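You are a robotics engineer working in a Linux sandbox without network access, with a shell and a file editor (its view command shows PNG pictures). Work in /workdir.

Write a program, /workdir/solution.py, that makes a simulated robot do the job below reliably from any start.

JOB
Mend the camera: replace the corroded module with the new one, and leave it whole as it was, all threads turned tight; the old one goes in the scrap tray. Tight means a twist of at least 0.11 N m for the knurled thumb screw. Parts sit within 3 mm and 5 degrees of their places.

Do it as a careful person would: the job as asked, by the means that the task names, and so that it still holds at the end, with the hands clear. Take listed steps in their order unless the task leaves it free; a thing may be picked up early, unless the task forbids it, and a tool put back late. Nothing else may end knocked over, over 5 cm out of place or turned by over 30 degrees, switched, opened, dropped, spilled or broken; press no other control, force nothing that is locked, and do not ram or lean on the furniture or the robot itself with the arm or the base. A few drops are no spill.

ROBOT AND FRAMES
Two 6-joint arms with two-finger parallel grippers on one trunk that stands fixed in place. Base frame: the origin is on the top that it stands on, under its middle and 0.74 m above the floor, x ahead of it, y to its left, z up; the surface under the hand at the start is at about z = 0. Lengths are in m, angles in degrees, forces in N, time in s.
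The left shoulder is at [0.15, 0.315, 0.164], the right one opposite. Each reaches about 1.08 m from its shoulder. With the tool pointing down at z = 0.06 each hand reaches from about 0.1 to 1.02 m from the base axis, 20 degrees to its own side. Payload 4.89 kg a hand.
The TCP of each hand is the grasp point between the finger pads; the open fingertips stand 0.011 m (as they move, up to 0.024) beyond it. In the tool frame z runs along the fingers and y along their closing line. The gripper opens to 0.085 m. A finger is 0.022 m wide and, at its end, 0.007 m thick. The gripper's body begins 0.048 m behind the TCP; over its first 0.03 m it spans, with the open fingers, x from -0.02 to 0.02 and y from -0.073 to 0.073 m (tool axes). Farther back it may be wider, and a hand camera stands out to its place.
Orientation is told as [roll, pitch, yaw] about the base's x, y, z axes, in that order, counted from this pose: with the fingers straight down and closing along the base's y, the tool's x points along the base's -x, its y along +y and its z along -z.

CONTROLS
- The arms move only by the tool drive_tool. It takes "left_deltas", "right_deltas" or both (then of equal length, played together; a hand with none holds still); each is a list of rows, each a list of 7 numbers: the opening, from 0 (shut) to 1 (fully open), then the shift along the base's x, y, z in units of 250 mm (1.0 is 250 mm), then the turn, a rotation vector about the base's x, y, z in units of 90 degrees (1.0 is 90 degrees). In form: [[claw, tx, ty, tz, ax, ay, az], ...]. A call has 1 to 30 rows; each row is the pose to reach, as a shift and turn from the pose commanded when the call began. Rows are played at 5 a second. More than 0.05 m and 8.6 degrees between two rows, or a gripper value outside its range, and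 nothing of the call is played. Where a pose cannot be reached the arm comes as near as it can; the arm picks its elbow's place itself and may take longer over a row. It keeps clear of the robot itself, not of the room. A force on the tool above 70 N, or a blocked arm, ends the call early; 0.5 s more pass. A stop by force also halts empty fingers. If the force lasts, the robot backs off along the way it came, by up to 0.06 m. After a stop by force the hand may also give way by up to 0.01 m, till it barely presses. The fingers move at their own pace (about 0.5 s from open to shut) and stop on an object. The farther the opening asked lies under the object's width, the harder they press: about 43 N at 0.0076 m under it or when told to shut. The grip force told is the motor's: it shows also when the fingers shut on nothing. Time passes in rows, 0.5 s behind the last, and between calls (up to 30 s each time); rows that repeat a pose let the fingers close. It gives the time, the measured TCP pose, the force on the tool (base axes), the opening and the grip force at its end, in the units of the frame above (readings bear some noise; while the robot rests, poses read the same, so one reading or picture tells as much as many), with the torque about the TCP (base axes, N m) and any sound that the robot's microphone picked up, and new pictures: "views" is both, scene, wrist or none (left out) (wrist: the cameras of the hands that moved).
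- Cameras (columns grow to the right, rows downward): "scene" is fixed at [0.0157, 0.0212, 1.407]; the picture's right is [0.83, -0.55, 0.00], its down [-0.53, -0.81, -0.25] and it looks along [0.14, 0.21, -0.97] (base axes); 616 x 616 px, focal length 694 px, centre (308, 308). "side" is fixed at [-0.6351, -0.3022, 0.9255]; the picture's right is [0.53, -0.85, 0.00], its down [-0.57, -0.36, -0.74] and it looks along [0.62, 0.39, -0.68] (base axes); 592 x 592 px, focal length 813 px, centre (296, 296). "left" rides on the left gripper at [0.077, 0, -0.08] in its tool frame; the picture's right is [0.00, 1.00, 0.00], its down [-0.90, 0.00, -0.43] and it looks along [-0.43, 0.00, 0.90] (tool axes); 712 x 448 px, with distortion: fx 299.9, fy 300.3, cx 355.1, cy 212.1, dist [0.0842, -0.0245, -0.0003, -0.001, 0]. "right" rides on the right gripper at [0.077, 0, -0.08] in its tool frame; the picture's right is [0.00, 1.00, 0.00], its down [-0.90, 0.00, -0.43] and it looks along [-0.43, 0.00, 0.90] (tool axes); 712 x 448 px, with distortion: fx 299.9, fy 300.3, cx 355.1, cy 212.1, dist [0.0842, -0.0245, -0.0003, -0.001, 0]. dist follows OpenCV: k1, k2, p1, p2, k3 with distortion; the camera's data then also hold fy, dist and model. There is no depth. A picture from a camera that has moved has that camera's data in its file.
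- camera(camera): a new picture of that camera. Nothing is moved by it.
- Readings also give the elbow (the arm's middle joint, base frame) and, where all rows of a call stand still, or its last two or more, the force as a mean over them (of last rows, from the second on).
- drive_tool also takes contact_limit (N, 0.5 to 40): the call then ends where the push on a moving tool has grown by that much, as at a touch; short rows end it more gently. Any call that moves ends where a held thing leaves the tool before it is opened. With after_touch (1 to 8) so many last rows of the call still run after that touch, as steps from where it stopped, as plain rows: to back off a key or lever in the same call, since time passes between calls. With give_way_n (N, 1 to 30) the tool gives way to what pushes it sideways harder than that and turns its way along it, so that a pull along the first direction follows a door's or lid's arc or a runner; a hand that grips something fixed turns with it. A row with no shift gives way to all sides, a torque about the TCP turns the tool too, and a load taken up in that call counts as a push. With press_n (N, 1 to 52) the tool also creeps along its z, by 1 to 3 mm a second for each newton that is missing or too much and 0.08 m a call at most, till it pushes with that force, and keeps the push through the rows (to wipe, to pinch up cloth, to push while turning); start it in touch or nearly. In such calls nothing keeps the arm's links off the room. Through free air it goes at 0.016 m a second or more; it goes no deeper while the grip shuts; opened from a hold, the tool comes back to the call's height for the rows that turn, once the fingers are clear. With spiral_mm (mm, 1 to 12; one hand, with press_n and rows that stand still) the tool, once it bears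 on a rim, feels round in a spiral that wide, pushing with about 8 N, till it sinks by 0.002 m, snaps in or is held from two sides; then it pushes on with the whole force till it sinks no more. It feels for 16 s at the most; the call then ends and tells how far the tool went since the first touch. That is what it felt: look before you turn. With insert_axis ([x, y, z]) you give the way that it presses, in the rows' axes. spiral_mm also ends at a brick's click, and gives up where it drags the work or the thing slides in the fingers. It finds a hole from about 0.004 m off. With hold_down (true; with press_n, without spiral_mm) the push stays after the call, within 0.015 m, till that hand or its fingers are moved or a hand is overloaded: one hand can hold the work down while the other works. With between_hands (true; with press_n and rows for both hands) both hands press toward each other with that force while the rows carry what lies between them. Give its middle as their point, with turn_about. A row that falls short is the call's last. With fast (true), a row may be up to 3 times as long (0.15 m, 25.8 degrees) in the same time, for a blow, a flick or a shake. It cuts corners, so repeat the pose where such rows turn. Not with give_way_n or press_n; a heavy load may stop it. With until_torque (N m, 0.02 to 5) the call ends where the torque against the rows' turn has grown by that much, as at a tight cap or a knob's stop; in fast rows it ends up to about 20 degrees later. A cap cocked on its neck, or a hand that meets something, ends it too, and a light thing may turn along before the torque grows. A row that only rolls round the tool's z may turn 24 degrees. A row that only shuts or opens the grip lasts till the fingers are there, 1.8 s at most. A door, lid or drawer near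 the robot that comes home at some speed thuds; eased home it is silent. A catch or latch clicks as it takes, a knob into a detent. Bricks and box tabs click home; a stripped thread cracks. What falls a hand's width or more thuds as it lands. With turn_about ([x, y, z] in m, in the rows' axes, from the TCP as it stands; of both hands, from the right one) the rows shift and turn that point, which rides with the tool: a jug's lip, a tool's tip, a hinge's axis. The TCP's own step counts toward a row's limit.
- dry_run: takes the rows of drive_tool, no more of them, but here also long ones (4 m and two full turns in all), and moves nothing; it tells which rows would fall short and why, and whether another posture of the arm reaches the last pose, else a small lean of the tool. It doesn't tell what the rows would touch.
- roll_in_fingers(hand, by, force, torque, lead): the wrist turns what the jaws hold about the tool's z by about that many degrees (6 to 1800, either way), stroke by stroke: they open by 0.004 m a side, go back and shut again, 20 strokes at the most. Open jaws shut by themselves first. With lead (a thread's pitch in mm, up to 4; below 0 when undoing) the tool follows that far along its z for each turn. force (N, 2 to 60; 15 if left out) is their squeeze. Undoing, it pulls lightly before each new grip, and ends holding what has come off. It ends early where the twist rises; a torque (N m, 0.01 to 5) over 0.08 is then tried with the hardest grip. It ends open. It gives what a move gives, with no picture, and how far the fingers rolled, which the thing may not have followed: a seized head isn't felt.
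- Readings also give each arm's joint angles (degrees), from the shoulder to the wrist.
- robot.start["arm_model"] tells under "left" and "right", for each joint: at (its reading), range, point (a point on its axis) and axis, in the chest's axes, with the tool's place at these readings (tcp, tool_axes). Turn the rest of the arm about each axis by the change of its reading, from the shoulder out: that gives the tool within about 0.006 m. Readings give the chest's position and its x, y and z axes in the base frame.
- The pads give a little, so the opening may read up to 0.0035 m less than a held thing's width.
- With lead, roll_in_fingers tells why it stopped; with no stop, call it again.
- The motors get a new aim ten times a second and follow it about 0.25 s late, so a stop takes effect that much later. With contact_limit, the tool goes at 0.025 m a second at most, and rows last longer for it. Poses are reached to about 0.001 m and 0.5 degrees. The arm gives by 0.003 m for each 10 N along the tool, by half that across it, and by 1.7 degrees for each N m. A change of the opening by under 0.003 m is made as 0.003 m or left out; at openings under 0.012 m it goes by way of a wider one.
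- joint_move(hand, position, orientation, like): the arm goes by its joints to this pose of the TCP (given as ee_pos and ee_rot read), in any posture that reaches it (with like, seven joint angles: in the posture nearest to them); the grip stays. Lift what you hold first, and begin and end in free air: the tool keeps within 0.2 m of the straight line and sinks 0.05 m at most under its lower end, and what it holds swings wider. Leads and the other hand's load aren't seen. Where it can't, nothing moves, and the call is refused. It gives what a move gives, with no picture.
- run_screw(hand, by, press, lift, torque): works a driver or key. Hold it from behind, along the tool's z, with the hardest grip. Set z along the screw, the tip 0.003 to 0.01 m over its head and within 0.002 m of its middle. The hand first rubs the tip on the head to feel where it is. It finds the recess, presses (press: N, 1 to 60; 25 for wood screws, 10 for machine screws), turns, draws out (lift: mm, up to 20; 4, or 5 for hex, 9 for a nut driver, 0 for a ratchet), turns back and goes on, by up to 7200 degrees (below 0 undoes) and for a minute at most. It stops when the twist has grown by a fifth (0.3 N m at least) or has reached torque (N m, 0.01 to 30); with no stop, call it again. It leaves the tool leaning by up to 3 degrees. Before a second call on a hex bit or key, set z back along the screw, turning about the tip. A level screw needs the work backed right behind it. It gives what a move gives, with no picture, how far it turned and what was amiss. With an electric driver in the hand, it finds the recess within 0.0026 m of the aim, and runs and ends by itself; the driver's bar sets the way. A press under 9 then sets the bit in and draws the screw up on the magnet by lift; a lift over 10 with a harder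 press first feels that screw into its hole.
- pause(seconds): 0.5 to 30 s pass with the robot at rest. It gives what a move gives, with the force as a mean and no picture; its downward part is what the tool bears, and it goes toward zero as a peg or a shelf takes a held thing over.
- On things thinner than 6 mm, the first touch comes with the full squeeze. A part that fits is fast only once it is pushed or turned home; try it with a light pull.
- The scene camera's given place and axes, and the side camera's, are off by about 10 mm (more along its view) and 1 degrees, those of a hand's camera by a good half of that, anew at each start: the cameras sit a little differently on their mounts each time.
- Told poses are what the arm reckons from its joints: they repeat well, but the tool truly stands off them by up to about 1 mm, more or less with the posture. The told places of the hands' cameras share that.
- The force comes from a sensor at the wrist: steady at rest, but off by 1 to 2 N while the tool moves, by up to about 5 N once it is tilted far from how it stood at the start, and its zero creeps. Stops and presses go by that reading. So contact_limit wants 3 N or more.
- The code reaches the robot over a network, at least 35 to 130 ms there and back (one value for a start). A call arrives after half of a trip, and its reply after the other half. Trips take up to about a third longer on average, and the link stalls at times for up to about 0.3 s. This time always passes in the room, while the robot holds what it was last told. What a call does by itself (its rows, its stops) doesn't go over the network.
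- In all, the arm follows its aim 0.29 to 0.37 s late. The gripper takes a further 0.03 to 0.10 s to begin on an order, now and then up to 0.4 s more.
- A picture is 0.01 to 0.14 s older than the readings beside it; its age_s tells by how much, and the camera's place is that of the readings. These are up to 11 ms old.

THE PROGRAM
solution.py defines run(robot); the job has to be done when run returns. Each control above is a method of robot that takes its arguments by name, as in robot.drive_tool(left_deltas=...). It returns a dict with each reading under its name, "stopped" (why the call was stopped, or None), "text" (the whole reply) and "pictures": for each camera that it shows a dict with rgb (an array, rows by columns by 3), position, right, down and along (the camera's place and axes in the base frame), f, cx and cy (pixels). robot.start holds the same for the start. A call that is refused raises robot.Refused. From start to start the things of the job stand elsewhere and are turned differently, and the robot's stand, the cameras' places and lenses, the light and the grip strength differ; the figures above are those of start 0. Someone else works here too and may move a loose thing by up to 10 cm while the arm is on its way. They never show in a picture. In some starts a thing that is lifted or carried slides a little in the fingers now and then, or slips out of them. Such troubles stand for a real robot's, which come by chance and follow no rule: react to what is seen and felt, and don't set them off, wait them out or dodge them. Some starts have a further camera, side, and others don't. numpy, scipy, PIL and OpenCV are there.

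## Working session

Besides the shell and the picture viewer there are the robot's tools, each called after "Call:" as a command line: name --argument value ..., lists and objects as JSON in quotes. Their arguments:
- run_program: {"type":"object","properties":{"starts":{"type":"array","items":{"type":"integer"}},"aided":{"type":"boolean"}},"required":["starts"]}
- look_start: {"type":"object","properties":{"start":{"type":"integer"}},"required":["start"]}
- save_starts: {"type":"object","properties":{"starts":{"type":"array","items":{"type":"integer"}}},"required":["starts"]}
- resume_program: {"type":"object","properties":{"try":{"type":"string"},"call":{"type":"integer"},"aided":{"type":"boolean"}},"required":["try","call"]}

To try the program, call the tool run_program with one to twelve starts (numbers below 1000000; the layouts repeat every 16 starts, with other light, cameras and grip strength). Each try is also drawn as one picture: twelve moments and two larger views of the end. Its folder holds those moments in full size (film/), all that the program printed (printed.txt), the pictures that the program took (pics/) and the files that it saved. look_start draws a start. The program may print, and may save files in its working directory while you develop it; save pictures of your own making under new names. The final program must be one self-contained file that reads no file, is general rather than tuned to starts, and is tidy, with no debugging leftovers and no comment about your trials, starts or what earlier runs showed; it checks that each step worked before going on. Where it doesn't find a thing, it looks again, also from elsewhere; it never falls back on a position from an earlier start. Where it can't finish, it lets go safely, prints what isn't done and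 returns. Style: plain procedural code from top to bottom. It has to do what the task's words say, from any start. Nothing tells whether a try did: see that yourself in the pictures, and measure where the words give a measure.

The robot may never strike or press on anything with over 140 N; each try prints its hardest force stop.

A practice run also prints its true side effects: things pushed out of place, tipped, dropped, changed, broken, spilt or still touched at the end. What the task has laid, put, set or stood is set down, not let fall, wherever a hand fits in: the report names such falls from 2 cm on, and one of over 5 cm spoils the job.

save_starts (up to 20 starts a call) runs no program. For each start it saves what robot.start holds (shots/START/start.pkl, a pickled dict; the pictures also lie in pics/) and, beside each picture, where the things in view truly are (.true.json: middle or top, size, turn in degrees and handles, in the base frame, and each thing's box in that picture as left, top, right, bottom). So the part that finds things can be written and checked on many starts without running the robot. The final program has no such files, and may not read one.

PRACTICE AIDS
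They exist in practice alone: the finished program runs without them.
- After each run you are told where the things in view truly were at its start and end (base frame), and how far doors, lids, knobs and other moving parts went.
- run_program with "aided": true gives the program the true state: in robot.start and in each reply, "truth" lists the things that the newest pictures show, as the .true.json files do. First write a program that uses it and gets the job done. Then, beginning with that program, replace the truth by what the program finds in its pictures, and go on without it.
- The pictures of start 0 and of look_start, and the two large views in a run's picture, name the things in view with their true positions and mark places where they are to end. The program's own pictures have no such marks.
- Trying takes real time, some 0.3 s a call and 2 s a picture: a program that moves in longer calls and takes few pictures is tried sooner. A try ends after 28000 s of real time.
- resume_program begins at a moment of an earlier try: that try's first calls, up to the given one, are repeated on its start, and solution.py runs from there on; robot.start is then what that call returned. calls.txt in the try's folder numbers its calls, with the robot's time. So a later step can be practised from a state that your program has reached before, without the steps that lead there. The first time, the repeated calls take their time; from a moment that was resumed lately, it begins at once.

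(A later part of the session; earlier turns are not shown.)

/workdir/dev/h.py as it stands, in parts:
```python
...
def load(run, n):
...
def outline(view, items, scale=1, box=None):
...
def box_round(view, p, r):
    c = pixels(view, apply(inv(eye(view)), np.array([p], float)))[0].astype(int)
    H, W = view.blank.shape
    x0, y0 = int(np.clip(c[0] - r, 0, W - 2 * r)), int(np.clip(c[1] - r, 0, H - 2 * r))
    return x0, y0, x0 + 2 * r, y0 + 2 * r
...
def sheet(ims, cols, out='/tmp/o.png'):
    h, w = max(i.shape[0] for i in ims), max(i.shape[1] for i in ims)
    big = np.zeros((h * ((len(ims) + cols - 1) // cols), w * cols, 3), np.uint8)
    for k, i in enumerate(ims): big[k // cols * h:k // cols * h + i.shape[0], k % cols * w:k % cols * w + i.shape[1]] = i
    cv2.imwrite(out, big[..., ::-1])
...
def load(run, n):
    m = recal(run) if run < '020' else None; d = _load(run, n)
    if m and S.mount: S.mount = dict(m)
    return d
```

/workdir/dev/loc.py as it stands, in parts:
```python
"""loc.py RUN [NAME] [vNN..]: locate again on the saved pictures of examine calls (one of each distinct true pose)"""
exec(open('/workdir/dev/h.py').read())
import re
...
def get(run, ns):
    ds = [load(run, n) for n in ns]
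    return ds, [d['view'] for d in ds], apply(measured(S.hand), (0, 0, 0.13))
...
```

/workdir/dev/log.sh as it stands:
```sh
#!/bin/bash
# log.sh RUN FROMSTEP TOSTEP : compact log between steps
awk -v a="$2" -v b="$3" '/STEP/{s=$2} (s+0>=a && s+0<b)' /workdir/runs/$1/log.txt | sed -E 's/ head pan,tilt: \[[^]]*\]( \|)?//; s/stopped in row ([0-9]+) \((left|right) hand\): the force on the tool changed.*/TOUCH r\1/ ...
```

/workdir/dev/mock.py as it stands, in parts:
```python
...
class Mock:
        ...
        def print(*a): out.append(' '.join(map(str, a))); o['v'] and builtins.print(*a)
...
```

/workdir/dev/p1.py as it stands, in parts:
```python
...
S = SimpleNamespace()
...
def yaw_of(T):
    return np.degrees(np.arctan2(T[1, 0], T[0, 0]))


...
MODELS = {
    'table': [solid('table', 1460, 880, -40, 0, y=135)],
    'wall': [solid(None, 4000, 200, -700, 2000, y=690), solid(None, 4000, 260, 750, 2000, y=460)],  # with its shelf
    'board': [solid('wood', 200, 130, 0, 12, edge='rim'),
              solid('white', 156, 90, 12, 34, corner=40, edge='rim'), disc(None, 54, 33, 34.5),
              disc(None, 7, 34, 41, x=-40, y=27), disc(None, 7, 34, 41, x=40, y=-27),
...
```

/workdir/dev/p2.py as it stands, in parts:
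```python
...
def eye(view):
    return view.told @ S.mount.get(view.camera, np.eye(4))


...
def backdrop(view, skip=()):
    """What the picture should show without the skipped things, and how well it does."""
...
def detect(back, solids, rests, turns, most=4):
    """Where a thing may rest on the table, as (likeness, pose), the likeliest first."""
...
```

```bash
cd /workdir; dev/log.sh 021_start37 9 10 260 | grep -E "plug_in|HOLD|Mishap|PLAN|EASED" | sed -E 's/ +/ /g; s/was err.*now/now/' | awk '/EASED/{printf "%s ", $2; next} {print substr($0,1,150)}' | head -70
```

```text
 PLAN ('new module','seat') right lean 40 w 0.03 stage board xy [ 201. -200. 21.] 1.4s
 HOLD new module False [0. 0. 0.] [0. 0. 0.] now err [ 0.5 -0.1 3.5] truth [0.261,-0.589,0.099] yaw -122.0 tilt 0 own yaw 57.9
 PLAN ('new module','seat') right lean 7 w 0.03 seat board xy [ 0. -0. 45.] 0.2s
 HOLD new module False [0. 0. 0.] [0. 0. 0.] now err [0.8 0.7 0.4] truth [0.259,-0.306,0.103] yaw -45.0 tilt 1 own yaw 135.3
5.6 5.4  c192 421 r plug_in>shift 18 [0.2622,-0.3042,0.0676] [-0.1,6.6,45.3] F [1.5,2.9,2.9] Tz -0.01 w 0.03 TOUCH r8
 c193 424 r plug_in>shift 9 [0.2623,-0.3038,0.0668] [-0.3,7.0,45.2] F [-6.0,3.1,34.9] Tz -0.05 w 0.03 
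 c194 425 r plug_in>shift 2 [0.2624,-0.3039,0.0668] [-0.1,7.0,45.2] F [-5.0,3.5,24.5] Tz -0.04 w 0.03 
 c195 426 r plug_in>shift 2 [0.2621,-0.3041,0.0668] [-0.3,6.6,45.2] F [1.8,2.1,7.5] Tz 0.0 w 0.03 
 c196 427 r plug_in>shift 2 [0.2621,-0.3043,0.0677] [-0.1,6.6,45.2] F [2.0,3.5,1.0] Tz -0.01 w 0.03 
 c197 430 r plug_in>shift 18 [0.2621,-0.3036,0.0657] [-0.2,6.7,45.1] F [2.8,4.2,1.4] Tz 0.0 w 0.03 TOUCH r12
 c198 433 r plug_in>shift 12 [0.2624,-0.3036,0.062] [-0.2,6.6,45.1] F [-5.8,6.5,39.4] Tz 0.0 w 0.03 
 c199 434 r plug_in>shift 2 [0.2625,-0.3037,0.062] [0.0,6.6,45.1] F [-1.2,6.7,24.0] Tz -0.01 w 0.03 
 c200 435 r plug_in>shift 2 [0.2624,-0.3038,0.0621] [0.1,6.3,45.1] F [3.5,6.7,8.3] Tz 0.02 w 0.03 
 c201 436 r plug_in>shift 2 [0.2624,-0.3038,0.0622] [0.0,6.4,45.1] F [4.9,3.9,-0.2] Tz 0.01 w 0.03 
 c202 437 r plug_in>shift 2 [0.262,-0.3037,0.0635] [0.0,6.4,45.1] F [4.7,3.9,0.4] Tz 0.0 w 0.03 
 c203 438 r plug_in>shift 2 [0.2614,-0.3047,0.0654] [0.1,6.8,45.1] F [0.1,0.4,-0.1] Tz -0.01 w 0.03 
Mishap: the new module does not go into its seat
 HOLD new module False [0. 0. 0.] [0. 0. 0.] now err [ 1.2 1.3 -4.8] truth [0.259,-0.307,0.108] yaw -45.0 tilt 1 own yaw -134.9
 PLAN ('new module','seat') right lean 7 w 0.03 seat board xy [ 0. -0. 45.] 0.1s
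 HOLD new module False [0. 0. 0.] [0. 0. 0.] now err [ 0.2 -0.7 -0.3] truth [0.261,-0.305,0.103] yaw -135.0 tilt 0 own yaw 135.1
6.3 6.1 6.1 6.3 6.1 6.0 6.3 5.9 6.1 6.1 5.9 5.8 5.8 5.9 6.0 5.7 6.0 5.8 5.8 Mishap: the new module does not go into its seat
 HOLD new module False [0. 0. 0.] [0. 0. 0.] now err [-0.8 -0.4 0.3] truth [0.263,-0.307,0.103] yaw -135.0 tilt 0 own yaw -134.9
 PLAN ('new module','seat') right lean 7 w 0.03 seat board xy [ 0. -0. 45.] 0.1s
 HOLD new module False [0. 0. 0.] [0. 0. 0.] now err [0.6 0.2 0.2] truth [0.26,-0.306,0.103] yaw 135.0 tilt 0 own yaw 135.2
5.4  c348 636 r plug_in>shift 18 [0.2619,-0.3048,0.067] [0.0,7.1,45.2] F [-0.1,-0.2,2.8] Tz 0.0 w 0.03 TOUCH r8
 c349 638 r plug_in>shift 9 [0.2619,-0.3045,0.0666] [0.0,7.4,45.2] F [-10.6,0.0,36.3] Tz -0.01 w 0.03 
 c350 639 r plug_in>shift 2 [0.2619,-0.3045,0.0666] [0.0,7.4,45.3] F [-6.8,-0.1,24.3] Tz 0.01 w 0.03 
 c351 640 r plug_in>shift 2 [0.2618,-0.3046,0.0666] [0.0,7.2,45.2] F [-1.8,-0.4,8.4] Tz 0.01 w 0.03 
 c352 641 r plug_in>shift 2 [0.2617,-0.3047,0.0683] [0.0,7.0,45.2] F [0.3,0.2,0.6] Tz -0.01 w 0.03 
 c353 644 r plug_in>shift 18 [0.262,-0.3043,0.0659] [0.0,7.4,45.2] F [0.7,0.2,2.3] Tz -0.01 w 0.03 TOUCH r11
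 c354 647 r plug_in>shift 12 [0.2621,-0.3046,0.0639] [0.0,7.1,45.2] F [-10.5,3.7,39.5] Tz 0.0 w 0.03 
 c355 648 r plug_in>shift 2 [0.2621,-0.3046,0.0639] [0.1,7.1,45.2] F [-5.6,3.5,25.5] Tz 0.03 w 0.03 
 c356 649 r plug_in>shift 2 [0.2621,-0.3047,0.0639] [0.2,7.0,45.3] F [-2.2,3.9,13.7] Tz 0.02 w 0.03 
 c357 650 r plug_in>shift 2 [0.2622,-0.3049,0.0648] [0.2,6.7,45.2] F [2.0,2.9,0.4] Tz -0.01 w 0.03 
Mishap: the new module does not go into its seat
 HOLD new module False [0. 0. 0.] [0. 0. 0.] now err [ 0.7 0.6 -2.8] truth [0.26,-0.306,0.106] yaw 135.0 tilt 1 own yaw -134.8
 PLAN ('new module','seat') right lean 7 w 0.03 seat board xy [ 0. -0. 45.] 0.1s
 HOLD new module False [0. 0. 0.] [0. 0. 0.] now err [0.2 0. 0.4] truth [0.26,-0.306,0.103] yaw 45.0 tilt 1 own yaw 135.0
6.3 6.0 6.1 6.1 6.3 6.4 6.1 6.1 5.9 6.1 6.1 5.8 5.7 5.9 5.8 5.8 5.8 5.7 5.5  c478 804 r plug_in>shift 18 [0.2634,-0.3061,0.0669] [0.1,6.9,45.3] F [0.6,0.1,2.5] Tz -0.03 w 0.03 TOUCH r8
 c479 806 r plug_in>shift 9 [0.2634,-0.3061,0.0659] [0.1,7.2,45.3] F [-8.8,0.1,33.0] Tz -0.04 w 0.03 
 c480 808 r plug_in>shift 2 [0.2635,-0.3061,0.0659] [0.2,7.1,45.3] F [-3.5,3.7,20.3] Tz -0.06 w 0.03 
 c481 808 r plug_in>shift 2 [0.2634,-0.3067,0.0657] [0.1,7.0,45.3] F [-0.5,-0.2,4.7] Tz -0.02 w 0.03 
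 c482 810 r plug_in>shift 2 [0.2632,-0.3066,0.0667] [0.1,6.9,45.3] F [0.1,0.3,0.4] Tz -0.03 w 0.03 
 c483 814 r plug_in>shift 18 [0.2639,-0.3063,0.0574] [0.1,6.9,45.3] F [-0.6,1.4,3.0] Tz -0.02 w 0.03 TOUCH r17
 c484 814 r plug_in>shift 2 [0.2631,-0.3059,0.0594] [0.1,6.9,45.3] F [0.7,0.6,0.5] Tz -0.03 w 0.03 
 c485 816 r plug_in>shift 2 [0.2629,-0.306,0.0605] [0.1,6.9,45.3] F [0.3,1.0,0.4] Tz -0.02 w 0.03 
 c486 817 r plug_in>shift 2 [0.263,-0.3061,0.0612] [0.1,6.9,45.3] F [1.1,0.3,0.9] Tz -0.04 w 0.03 
 c487 818 r plug_in>shift 2 [0.2629,-0.306,0.063] [0.1,6.9,45.3] F [0.8,0.4,0.7] Tz -0.04 w 0.03 
 c488 819 r plug_in>shift 2 [0.2628,-0.306,0.0638] [0.1,6.9,45.3] F [0.8,0.3,0.4] Tz -0.04 w 0.03 
 c489 820 r plug_in>shift 2 [0.2629,-0.306,0.0648] [0.1,6.9,45.3] F [1.2,0.8,0.1] Tz -0.04 w 0.03 
Mishap: the new module does not go into its seat
 HOLD new module False [0. 0. 0.] [0. 0. 0.] now err [ 1.5 2. -9.5] truth [0.261,-0.309,0.113] yaw 45.0 tilt 0 own yaw -134.7
 PLAN ('new module','seat') right lean 7 w 0.03 seat board xy [ 0. -0. 45.] 0.1s
 HOLD new module False [0. 0. 0.] [0. 0. 0.] now err [ 0.6 -0.2 -0.3] truth [0.26,-0.306,0.103] yaw -45.0 tilt 1 own yaw 135.4
4.7  c516 869 r plug_in>shift 18 [0.2621,-0.3048,0.0655] [0.3,7.3,45.3] F [0.0,0.4,2.1] Tz -0.01 w 0.03 TOUCH r8
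 c517 871 r plug_in>shift 9 [0.2618,-0.3042,0.0606] [0.2,7.1,45.3] F [-6.3,3.2,22.2] Tz -0.05 w 0.03 heard: snap
 c518 872 r plug_in>shift 2 [0.2616,-0.3042,0.0606] [0.1,6.9,45.3] F [-1.5,4.4,7.8] Tz -0.03 w 0.03 
 c519 873 r plug_in>shift 2 [0.2615,-0.3043,0.0606] [0.0,6.7,45.3] F [1.7,4.5,-1.9] Tz -0.02 w 0.03 
```

```bash
cd /workdir; grep -rh "the commanded" runs/00*/printed.txt runs/01*/printed.txt 2>/dev/null | sed -E 's/.*stopped in row/stopped in row/' | sed -E 's/[0-9.-]+/N/g' | sort | uniq -c | sort -rn | head -5 | cut -c1-500; for r in 32 33 34 35 39 41 42 45; do echo == $r; dev/log.sh 021_start$r 9 10 260 | tac | awk '/carry_to>go/{print; exit} {print}' | tac | grep -E "carry_to|HOLD|lower|ease_in|plug_in|EASED" | sed -E 's/ +/ /g; s/was err.*now/now/; s/ c[0-9]+ [0-9]+ [lr] //; s/\] \[[^]]*\] F/] F/; s/ w 0.0[0-9]*//; s/Tz [-0-9.]+//; s/HOLD new module False \[0. 0. 0.\] \[0. 0. 0.\] now//' | awk '/snap/{print; exit} {print}' | tail -9 | cut -c1-110; done
```

```text
     26 stopped in row N (right hand): the force on the tool changed by as much as was asked; the commanded pose now lies on the row's line, as far along as the tool got
     14 stopped in row N (left hand): the force on the tool changed by as much as was asked; the commanded pose now lies on the row's line, as far along as the tool got
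      9 stopped in row N (right hand): it sank and bears again, or is held from two sides; the commanded pose is now the measured one
      3 stopped in row N (right hand): the force on the tool passed its limit at N N (the readings are from after the stop); the commanded pose is now the measured one
      2 stopped in row N (left hand): the force on the tool passed its limit at N N (the readings are from after the stop); the commanded pose is now the measured one
== 32
shift_part>carry_to>go 9 [0.1546,0.198,0.1199] F [-0.3,-0.4,-0.2]  
  err [ 0.7 -1.1 -0.1] truth [0.153,0.2,0.103] yaw -135.0 tilt 0 own yaw 45.0
lower>shift 10 [0.1548,0.1982,0.0773] F [-0.6,-0.6,0.3]  
lower>shift 13 [0.1554,0.1975,0.067] F [0.2,-1.0,-1.8]  TOUCH r8
ease_in>shift 2 [0.1554,0.1975,0.067] F [0.0,-0.8,-1.8]  
ease_in>shift 6 [0.1555,0.1975,0.0666] F [0.2,-0.4,-0.3]  TOUCH r4
 EASED 4.6
plug_in>shift 18 [0.1557,0.1976,0.0619] F [-0.6,-0.9,0.6]  heard: snap | TOUCH r12
== 33
lower>shift 10 [0.2262,-0.2689,0.0764] F [0.2,0.0,-0.5]  
lower>shift 13 [0.2265,-0.2689,0.0678] F [0.0,0.0,-1.1]  TOUCH r7
ease_in>shift 2 [0.2265,-0.2689,0.0678] F [-0.1,0.0,-1.0]  
ease_in>shift 6 [0.2268,-0.269,0.0668] F [-0.3,-0.3,0.0]  TOUCH r4
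ease_in>shift 2 [0.2268,-0.269,0.0668] F [-0.5,-0.4,-0.3]  
ease_in>shift 6 [0.2269,-0.269,0.0668] F [-0.7,-0.2,0.9]  TOUCH r4
 EASED 5.3
plug_in>shift 18 [0.2265,-0.2685,0.0659] F [-1.7,1.1,0.1]  TOUCH r8
plug_in>shift 9 [0.2267,-0.2686,0.0617] F [-7.2,-0.8,22.2]  heard: snap
== 34
shift_part>carry_to>go 9 [0.118,0.1994,0.1189] F [0.1,-0.5,-0.4]  
  err [ 0. 0.1 -0.3] truth [0.118,0.2,0.103] yaw -90.0 tilt 1 own yaw 90.1
lower>shift 10 [0.1183,0.1992,0.0764] F [0.1,-0.3,0.3]  
lower>shift 13 [0.1181,0.1993,0.0671] F [0.6,-0.7,0.3]  TOUCH r7
ease_in>shift 2 [0.1181,0.1993,0.0672] F [0.6,-0.7,0.0]  
ease_in>shift 6 [0.1179,0.1989,0.0665] F [0.4,-0.5,0.6]  TOUCH r4
 EASED 5.3
plug_in>shift 18 [0.1179,0.1986,0.0661] F [0.1,0.2,2.5]  TOUCH r8
plug_in>shift 9 [0.1182,0.1988,0.061] F [-3.8,6.0,21.1]  heard: snap
== 35
shift_part>carry_to>go 12 [0.2254,-0.2692,0.1191] F [0.1,0.1,-0.2]  
  err [ 0.7 1.2 -0.2] truth [0.224,-0.271,0.103] yaw 135.0 tilt 1 own yaw 135.2
lower>shift 10 [0.2254,-0.2693,0.0766] F [0.4,0.4,0.4]  
lower>shift 13 [0.2263,-0.2689,0.0664] F [1.4,0.2,-1.2]  TOUCH r8
ease_in>shift 2 [0.2262,-0.2691,0.0665] F [3.5,2.6,-3.3]  
ease_in>shift 6 [0.2263,-0.2691,0.0663] F [1.0,0.7,0.1]  TOUCH r4
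 EASED 5.0
plug_in>shift 18 [0.2261,-0.269,0.0613] F [0.6,0.1,0.8]  heard: snap | TOUCH r11
== 39
shift_part>carry_to>go 9 [0.2256,-0.2702,0.1192] F [-0.2,-0.2,-0.6]  
  err [-0.5 -0.2 -0.2] truth [0.225,-0.271,0.103] yaw 135.0 tilt 0 own yaw -45.1
lower>shift 10 [0.2262,-0.2695,0.077] F [-0.7,0.2,0.0]  
lower>shift 13 [0.2263,-0.2696,0.0663] F [0.1,-0.1,-2.8]  TOUCH r8
ease_in>shift 2 [0.2263,-0.2696,0.0667] F [0.0,0.1,-1.8]  
ease_in>shift 5 [0.2264,-0.2696,0.0663] F [-0.6,-0.2,0.5]  TOUCH r4
 EASED 4.9
plug_in>shift 18 [0.2262,-0.2693,0.0613] F [-0.5,-0.4,0.9]  heard: snap | TOUCH r11
== 41
lower>shift 10 [0.2249,-0.2679,0.0674] F [0.4,0.8,0.3]  TOUCH r4
ease_in>shift 2 [0.2249,-0.2679,0.0674] F [0.2,0.7,0.2]  
ease_in>shift 6 [0.225,-0.2679,0.0674] F [0.7,0.5,1.1]  TOUCH r3
 EASED 6.0
lower>shift 10 [0.2247,-0.2694,0.0676] F [0.0,0.1,0.2]  TOUCH r4
ease_in>shift 2 [0.2247,-0.2694,0.0677] F [0.2,0.2,-0.1]  
ease_in>shift 6 [0.2248,-0.2694,0.0669] F [0.1,0.1,0.9]  TOUCH r4
 EASED 5.5
plug_in>shift 18 [0.2252,-0.2698,0.0615] F [0.5,0.1,1.4]  heard: snap | TOUCH r11
== 42
  err [ 0.6 0. -0.4] truth [0.223,-0.271,0.103] yaw 135.0 tilt 0 own yaw 134.7
lower>shift 10 [0.2246,-0.2702,0.0763] F [-0.7,0.0,0.4]  
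lower>shift 13 [0.2253,-0.2697,0.0689] F [-0.1,0.1,0.3]  TOUCH r6
ease_in>shift 2 [0.2251,-0.2699,0.0688] F [-0.5,0.5,0.2]  
ease_in>shift 7 [0.226,-0.2697,0.0669] F [-0.1,0.4,1.3]  TOUCH r4
ease_in>shift 2 [0.2258,-0.2699,0.067] F [1.7,1.6,0.7]  
ease_in>shift 6 [0.226,-0.2698,0.0667] F [-0.2,0.3,0.9]  TOUCH r3
 EASED 5.4
plug_in>shift 18 [0.2259,-0.2698,0.061] F [3.9,2.0,-0.6]  heard: snap | TOUCH r10
== 45
  err [-0.2 -0. -0.1] truth [0.225,0.27,0.103] yaw -135.0 tilt 1 own yaw 45.1
lower>shift 10 [0.2258,0.2694,0.0767] F [0.2,0.1,0.5]  
lower>shift 13 [0.226,0.269,0.067] F [0.0,0.3,0.1]  TOUCH r7
ease_in>shift 2 [0.226,0.269,0.0671] F [-0.2,0.3,-0.1]  
ease_in>shift 6 [0.2261,0.2696,0.0659] F [-0.4,0.2,0.0]  TOUCH r4
ease_in>shift 2 [0.2261,0.2696,0.0661] F [-0.5,0.5,0.2]  
ease_in>shift 5 [0.2261,0.2696,0.0659] F [-0.3,0.5,0.5]  TOUCH r3
 EASED 4.5
plug_in>shift 18 [0.2262,0.2691,0.061] F [-1.1,0.4,2.9]  heard: snap | TOUCH r11
```

```bash
cd /workdir; grep -h "press_cover.*out of reach" runs/021_start33/log.txt | sed -E 's/.*w 0.0[0-9]* //' | cut -c1-250; grep -E "FIT new|LOCATE|Mishap|leaflet|STEP" runs/021_start47/log.txt | sed -E 's/, /,/g; s/ +/ /g; s/moved.*err/err/; s/truth.*//' | cut -c1-130 | head -22; cat > /tmp/a.py <<'E'
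exec(open('/workdir/dev/h.py').read())
ims=[]
for n in range(1,40):
    d=load('021_start47',n); t=d['T'].get('new module')
    if t and len(ims)<12:
        im=outline(d['view'],[],2,box_round(d['view'],t['centre'],65)); cv2.putText(im,'v%d %s %s'%(n,d['cam'],d['who'][-2]),(3,12),0,.45,(255,255,0),1); ims.append(im)
sheet(ims,6)
E
python3 /tmp/a.py
```

```text
right hand out of reach, approached as far as the arm can: row 7 (row 7: the arm would meet the robot's body; short by 0.005 m and 0.0 degrees) | stopped in row 8 (right hand): the force on the tool changed by as much as was asked
 FIT new module like 0.54 [-57.1 95.9 21. ] z([0. 0. 1.]) y-132.7 err [ 5.9 -5.1 6. ] 
 FIT new module like 0.52 [-55.9 95.2 21. ] z([0. 0. 1.]) y136.5 err [ 7.1 -5.8 6. ] 
 FIT new module like 0.39 [-144.4 -158.5 21. ] z([0. 0. 1.]) y100.5 err [ -81.4 -259.5 6. ] 
 FIT new module like 0.49 [ 75.8 -130.4 15. ] z([-0.043 0.999 0. ]) y-177.5 err [ 138.8 -231.4 -0. ] 
 FIT new module like 0.28 [-262.7 343.1 15. ] z([ 0.923 -0.385 0. ]) y-22.7 err [-199.7 242.1 -0. ] 
 STEP 1 call 19
 FIT new module like 0.89 [-61.1 99. 15. ] z([-0.595 0.804 0. ]) y126.5 err [ 1.9 -2. 0. ] 
 FIT new module like 0.48 [-61.5 101.4 15. ] z([-0.538 0.843 0. ]) y122.5 err [1.5 0.4 0. ] 
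 FIT new module like 0.88 [-59.9 100. 15. ] z([-0.579 0.815 0. ]) y125.4 err [ 3.1 -1. -0. ] 
 FIT new module like 0.65 [ 16.2 -82.9 15. ] z([-0.253 0.967 0. ]) y-165.3 err [ 79.2 -183.9 -0. ] 
 FIT new module like 0.30 [ 20.8 -62.2 15. ] z([-0.078 -0.997 0. ]) y-94.5 err [ 83.8 -163.2 0. ] 
 FIT new module like 0.46 [256.4 -70.5 15. ] z([-0.97 -0.243 0. ]) y-165.9 err [ 319.4 -171.5 -0. ] 
 LOCATE none
 FIT new module like 0.92 [-59.5 100.4 15. ] z([-0.526 0.851 0. ]) y121.7 err [ 3.5 -0.6 -0. ] 
Mishap: the new module was not found
 FIT new module like 0.89 [-61.2 98.9 15. ] z([-0.594 0.805 0. ]) y126.4 err [ 1.8 -2.1 0. ] 
 FIT new module like 0.00 [-107.7 -454.9 21. ] z([0. 0. 1.]) y57.2 err [ -44.7 -555.9 6. ] 
 FIT new module like 0.87 [-59.6 100.1 15. ] z([-0.577 0.817 0. ]) y125.3 err [ 3.4 -0.9 -0. ] 
 FIT new module like 0.63 [ 15.4 -84.2 15. ] z([-0.151 0.989 0. ]) y-171.3 err [ 78.4 -185.2 0. ] 
 FIT new module like 0.36 [ 19.2 -60.2 15. ] z([ 0.138 -0.99 0. ]) y7.9 err [ 82.2 -161.2 0. ] 
 FIT new module like 0.39 [255. -66.3 15. ] z([-0.975 -0.224 0. ]) y-167.1 err [ 318. -167.3 -0. ] 
 LOCATE none
```

View /tmp/o.png

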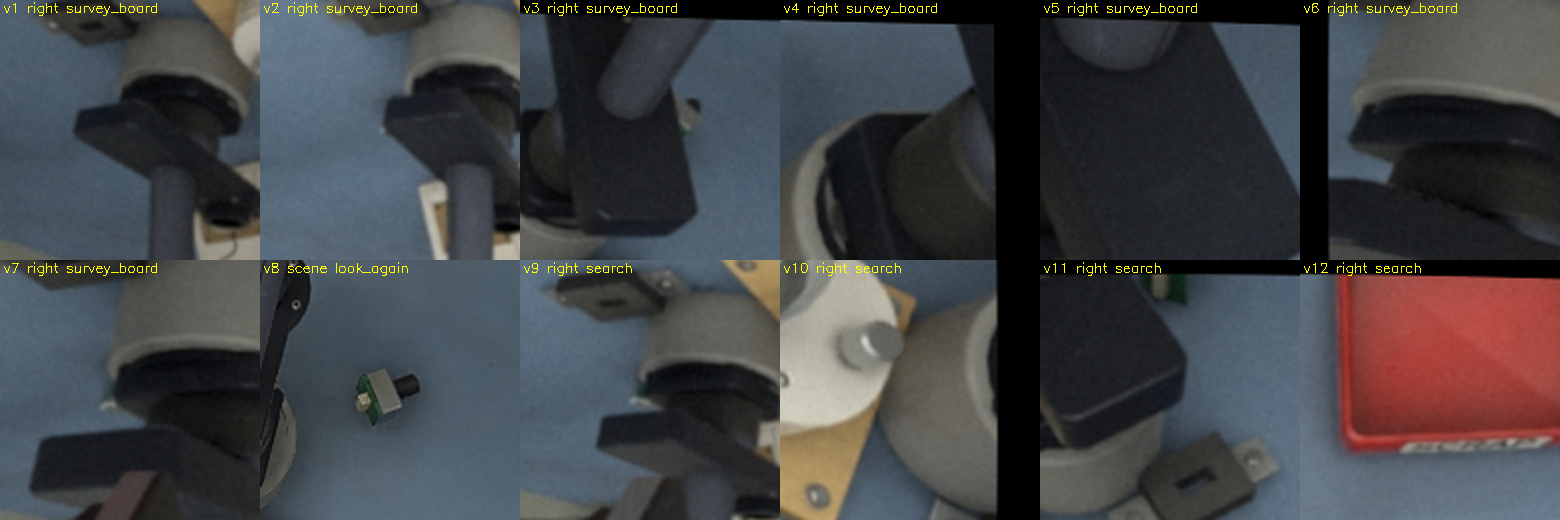

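```bash
cd /workdir; cat > /tmp/a.py <<'E'
exec(open('/workdir/dev/h.py').read())
ims=[]
for n in (1,2,3,8):
    d=load('021_start47',n); v=d['view']; load('021_start47',8); t=d['T'].get('leaflet'); print(t and (t['centre'],t['yaw']))
    b=backdrop(v,('leaflet',)); f=detect(b,MODELS['leaflet'],[np.eye(4)],yaw_of(S.things['board'])+np.array([-25,0,25]),1); print([(round(l,2),T[:2,3],yaw_of(T)) for l,T in f])
    im=outline(v,[(MODELS['leaflet'],T,(255,255,0)) for l,T in f]); ims.append(cv2.resize(im,(int(im.shape[1]*448/im.shape[0]),448)))
sheet(ims,2)
E
python3 /tmp/a.py; grep -c "^     leaflet" runs/02[01]*/log.txt | tr '\n' ' ' | sed 's/runs.//g; s/.log.txt//g'; grep -h "^     leaflet" runs/02[01]*/log.txt | sed -E 's/.*err//; s/truth.*//' | tr '\n' ' '
```

```text
None
[]
None
[]
None
[]
([-0.27, -0.061, 0.133], 101.0)
[(np.float64(0.82), array([-0.269, -0.068]), np.float64(101.73580493344554))]
020_start16:1 020_start17:1 020_start19:1 020_start20:6 020_start22:1 020_start23:1 020_start24:1 020_start26:2 020_start27:1 020_start28:1 020_start29:1 020_start31:1 021_start32:1 021_start33:1 021_start34:1 021_start35:1 021_start36:1 021_start37:1 021_start39:1 021_start41:1 021_start42:1 021_start43:1 021_start45:1 021_start47:0  [ 2.4  0.5 -0. ]   [ 0.6  4.2 -0. ]   [ 0.2  1.1 -0. ]   [ 0.9  3.5 -0. ]   [ 0.3  2.5 -0. ]   [ 3.9  0.1 -0. ]   [ 2.6  3.5 -0. ]   [ 2.7  1.9 -0. ]   [ 1.8  3.  -0. ]   [ 2.6  3.5 -0. ]   [-0.4  0.9 -0. ]   [ 2.6  1.8 -0. ]   [-0.6  3.9  0. ]   [0.9 3.  0. ]   [ 1.2 -3.3  0. ]   [ 3.8 -0.3 -0. ]   [ 3.   0.1 -0. ]       leaflet [-269.5  -61.3    0. ] z([0. 0. 1.]) y100.9 no   [ 2.6 -4.   0. ]   [ 2.3  5.1 -0. ]   [ 2.5  0.8 -0. ]   [3.8 1.7 0. ]   [ 3.9  2.8 -0. ]   [ 6.  -1.3  0. ]   [-1.5  3.6 -0. ]   [ 1.5  2.6 -0. ]   [1.2 1.9 0. ]   [ 1.6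 -4.4 -0. ]   [ 3.   0.2 -0. ]  
```

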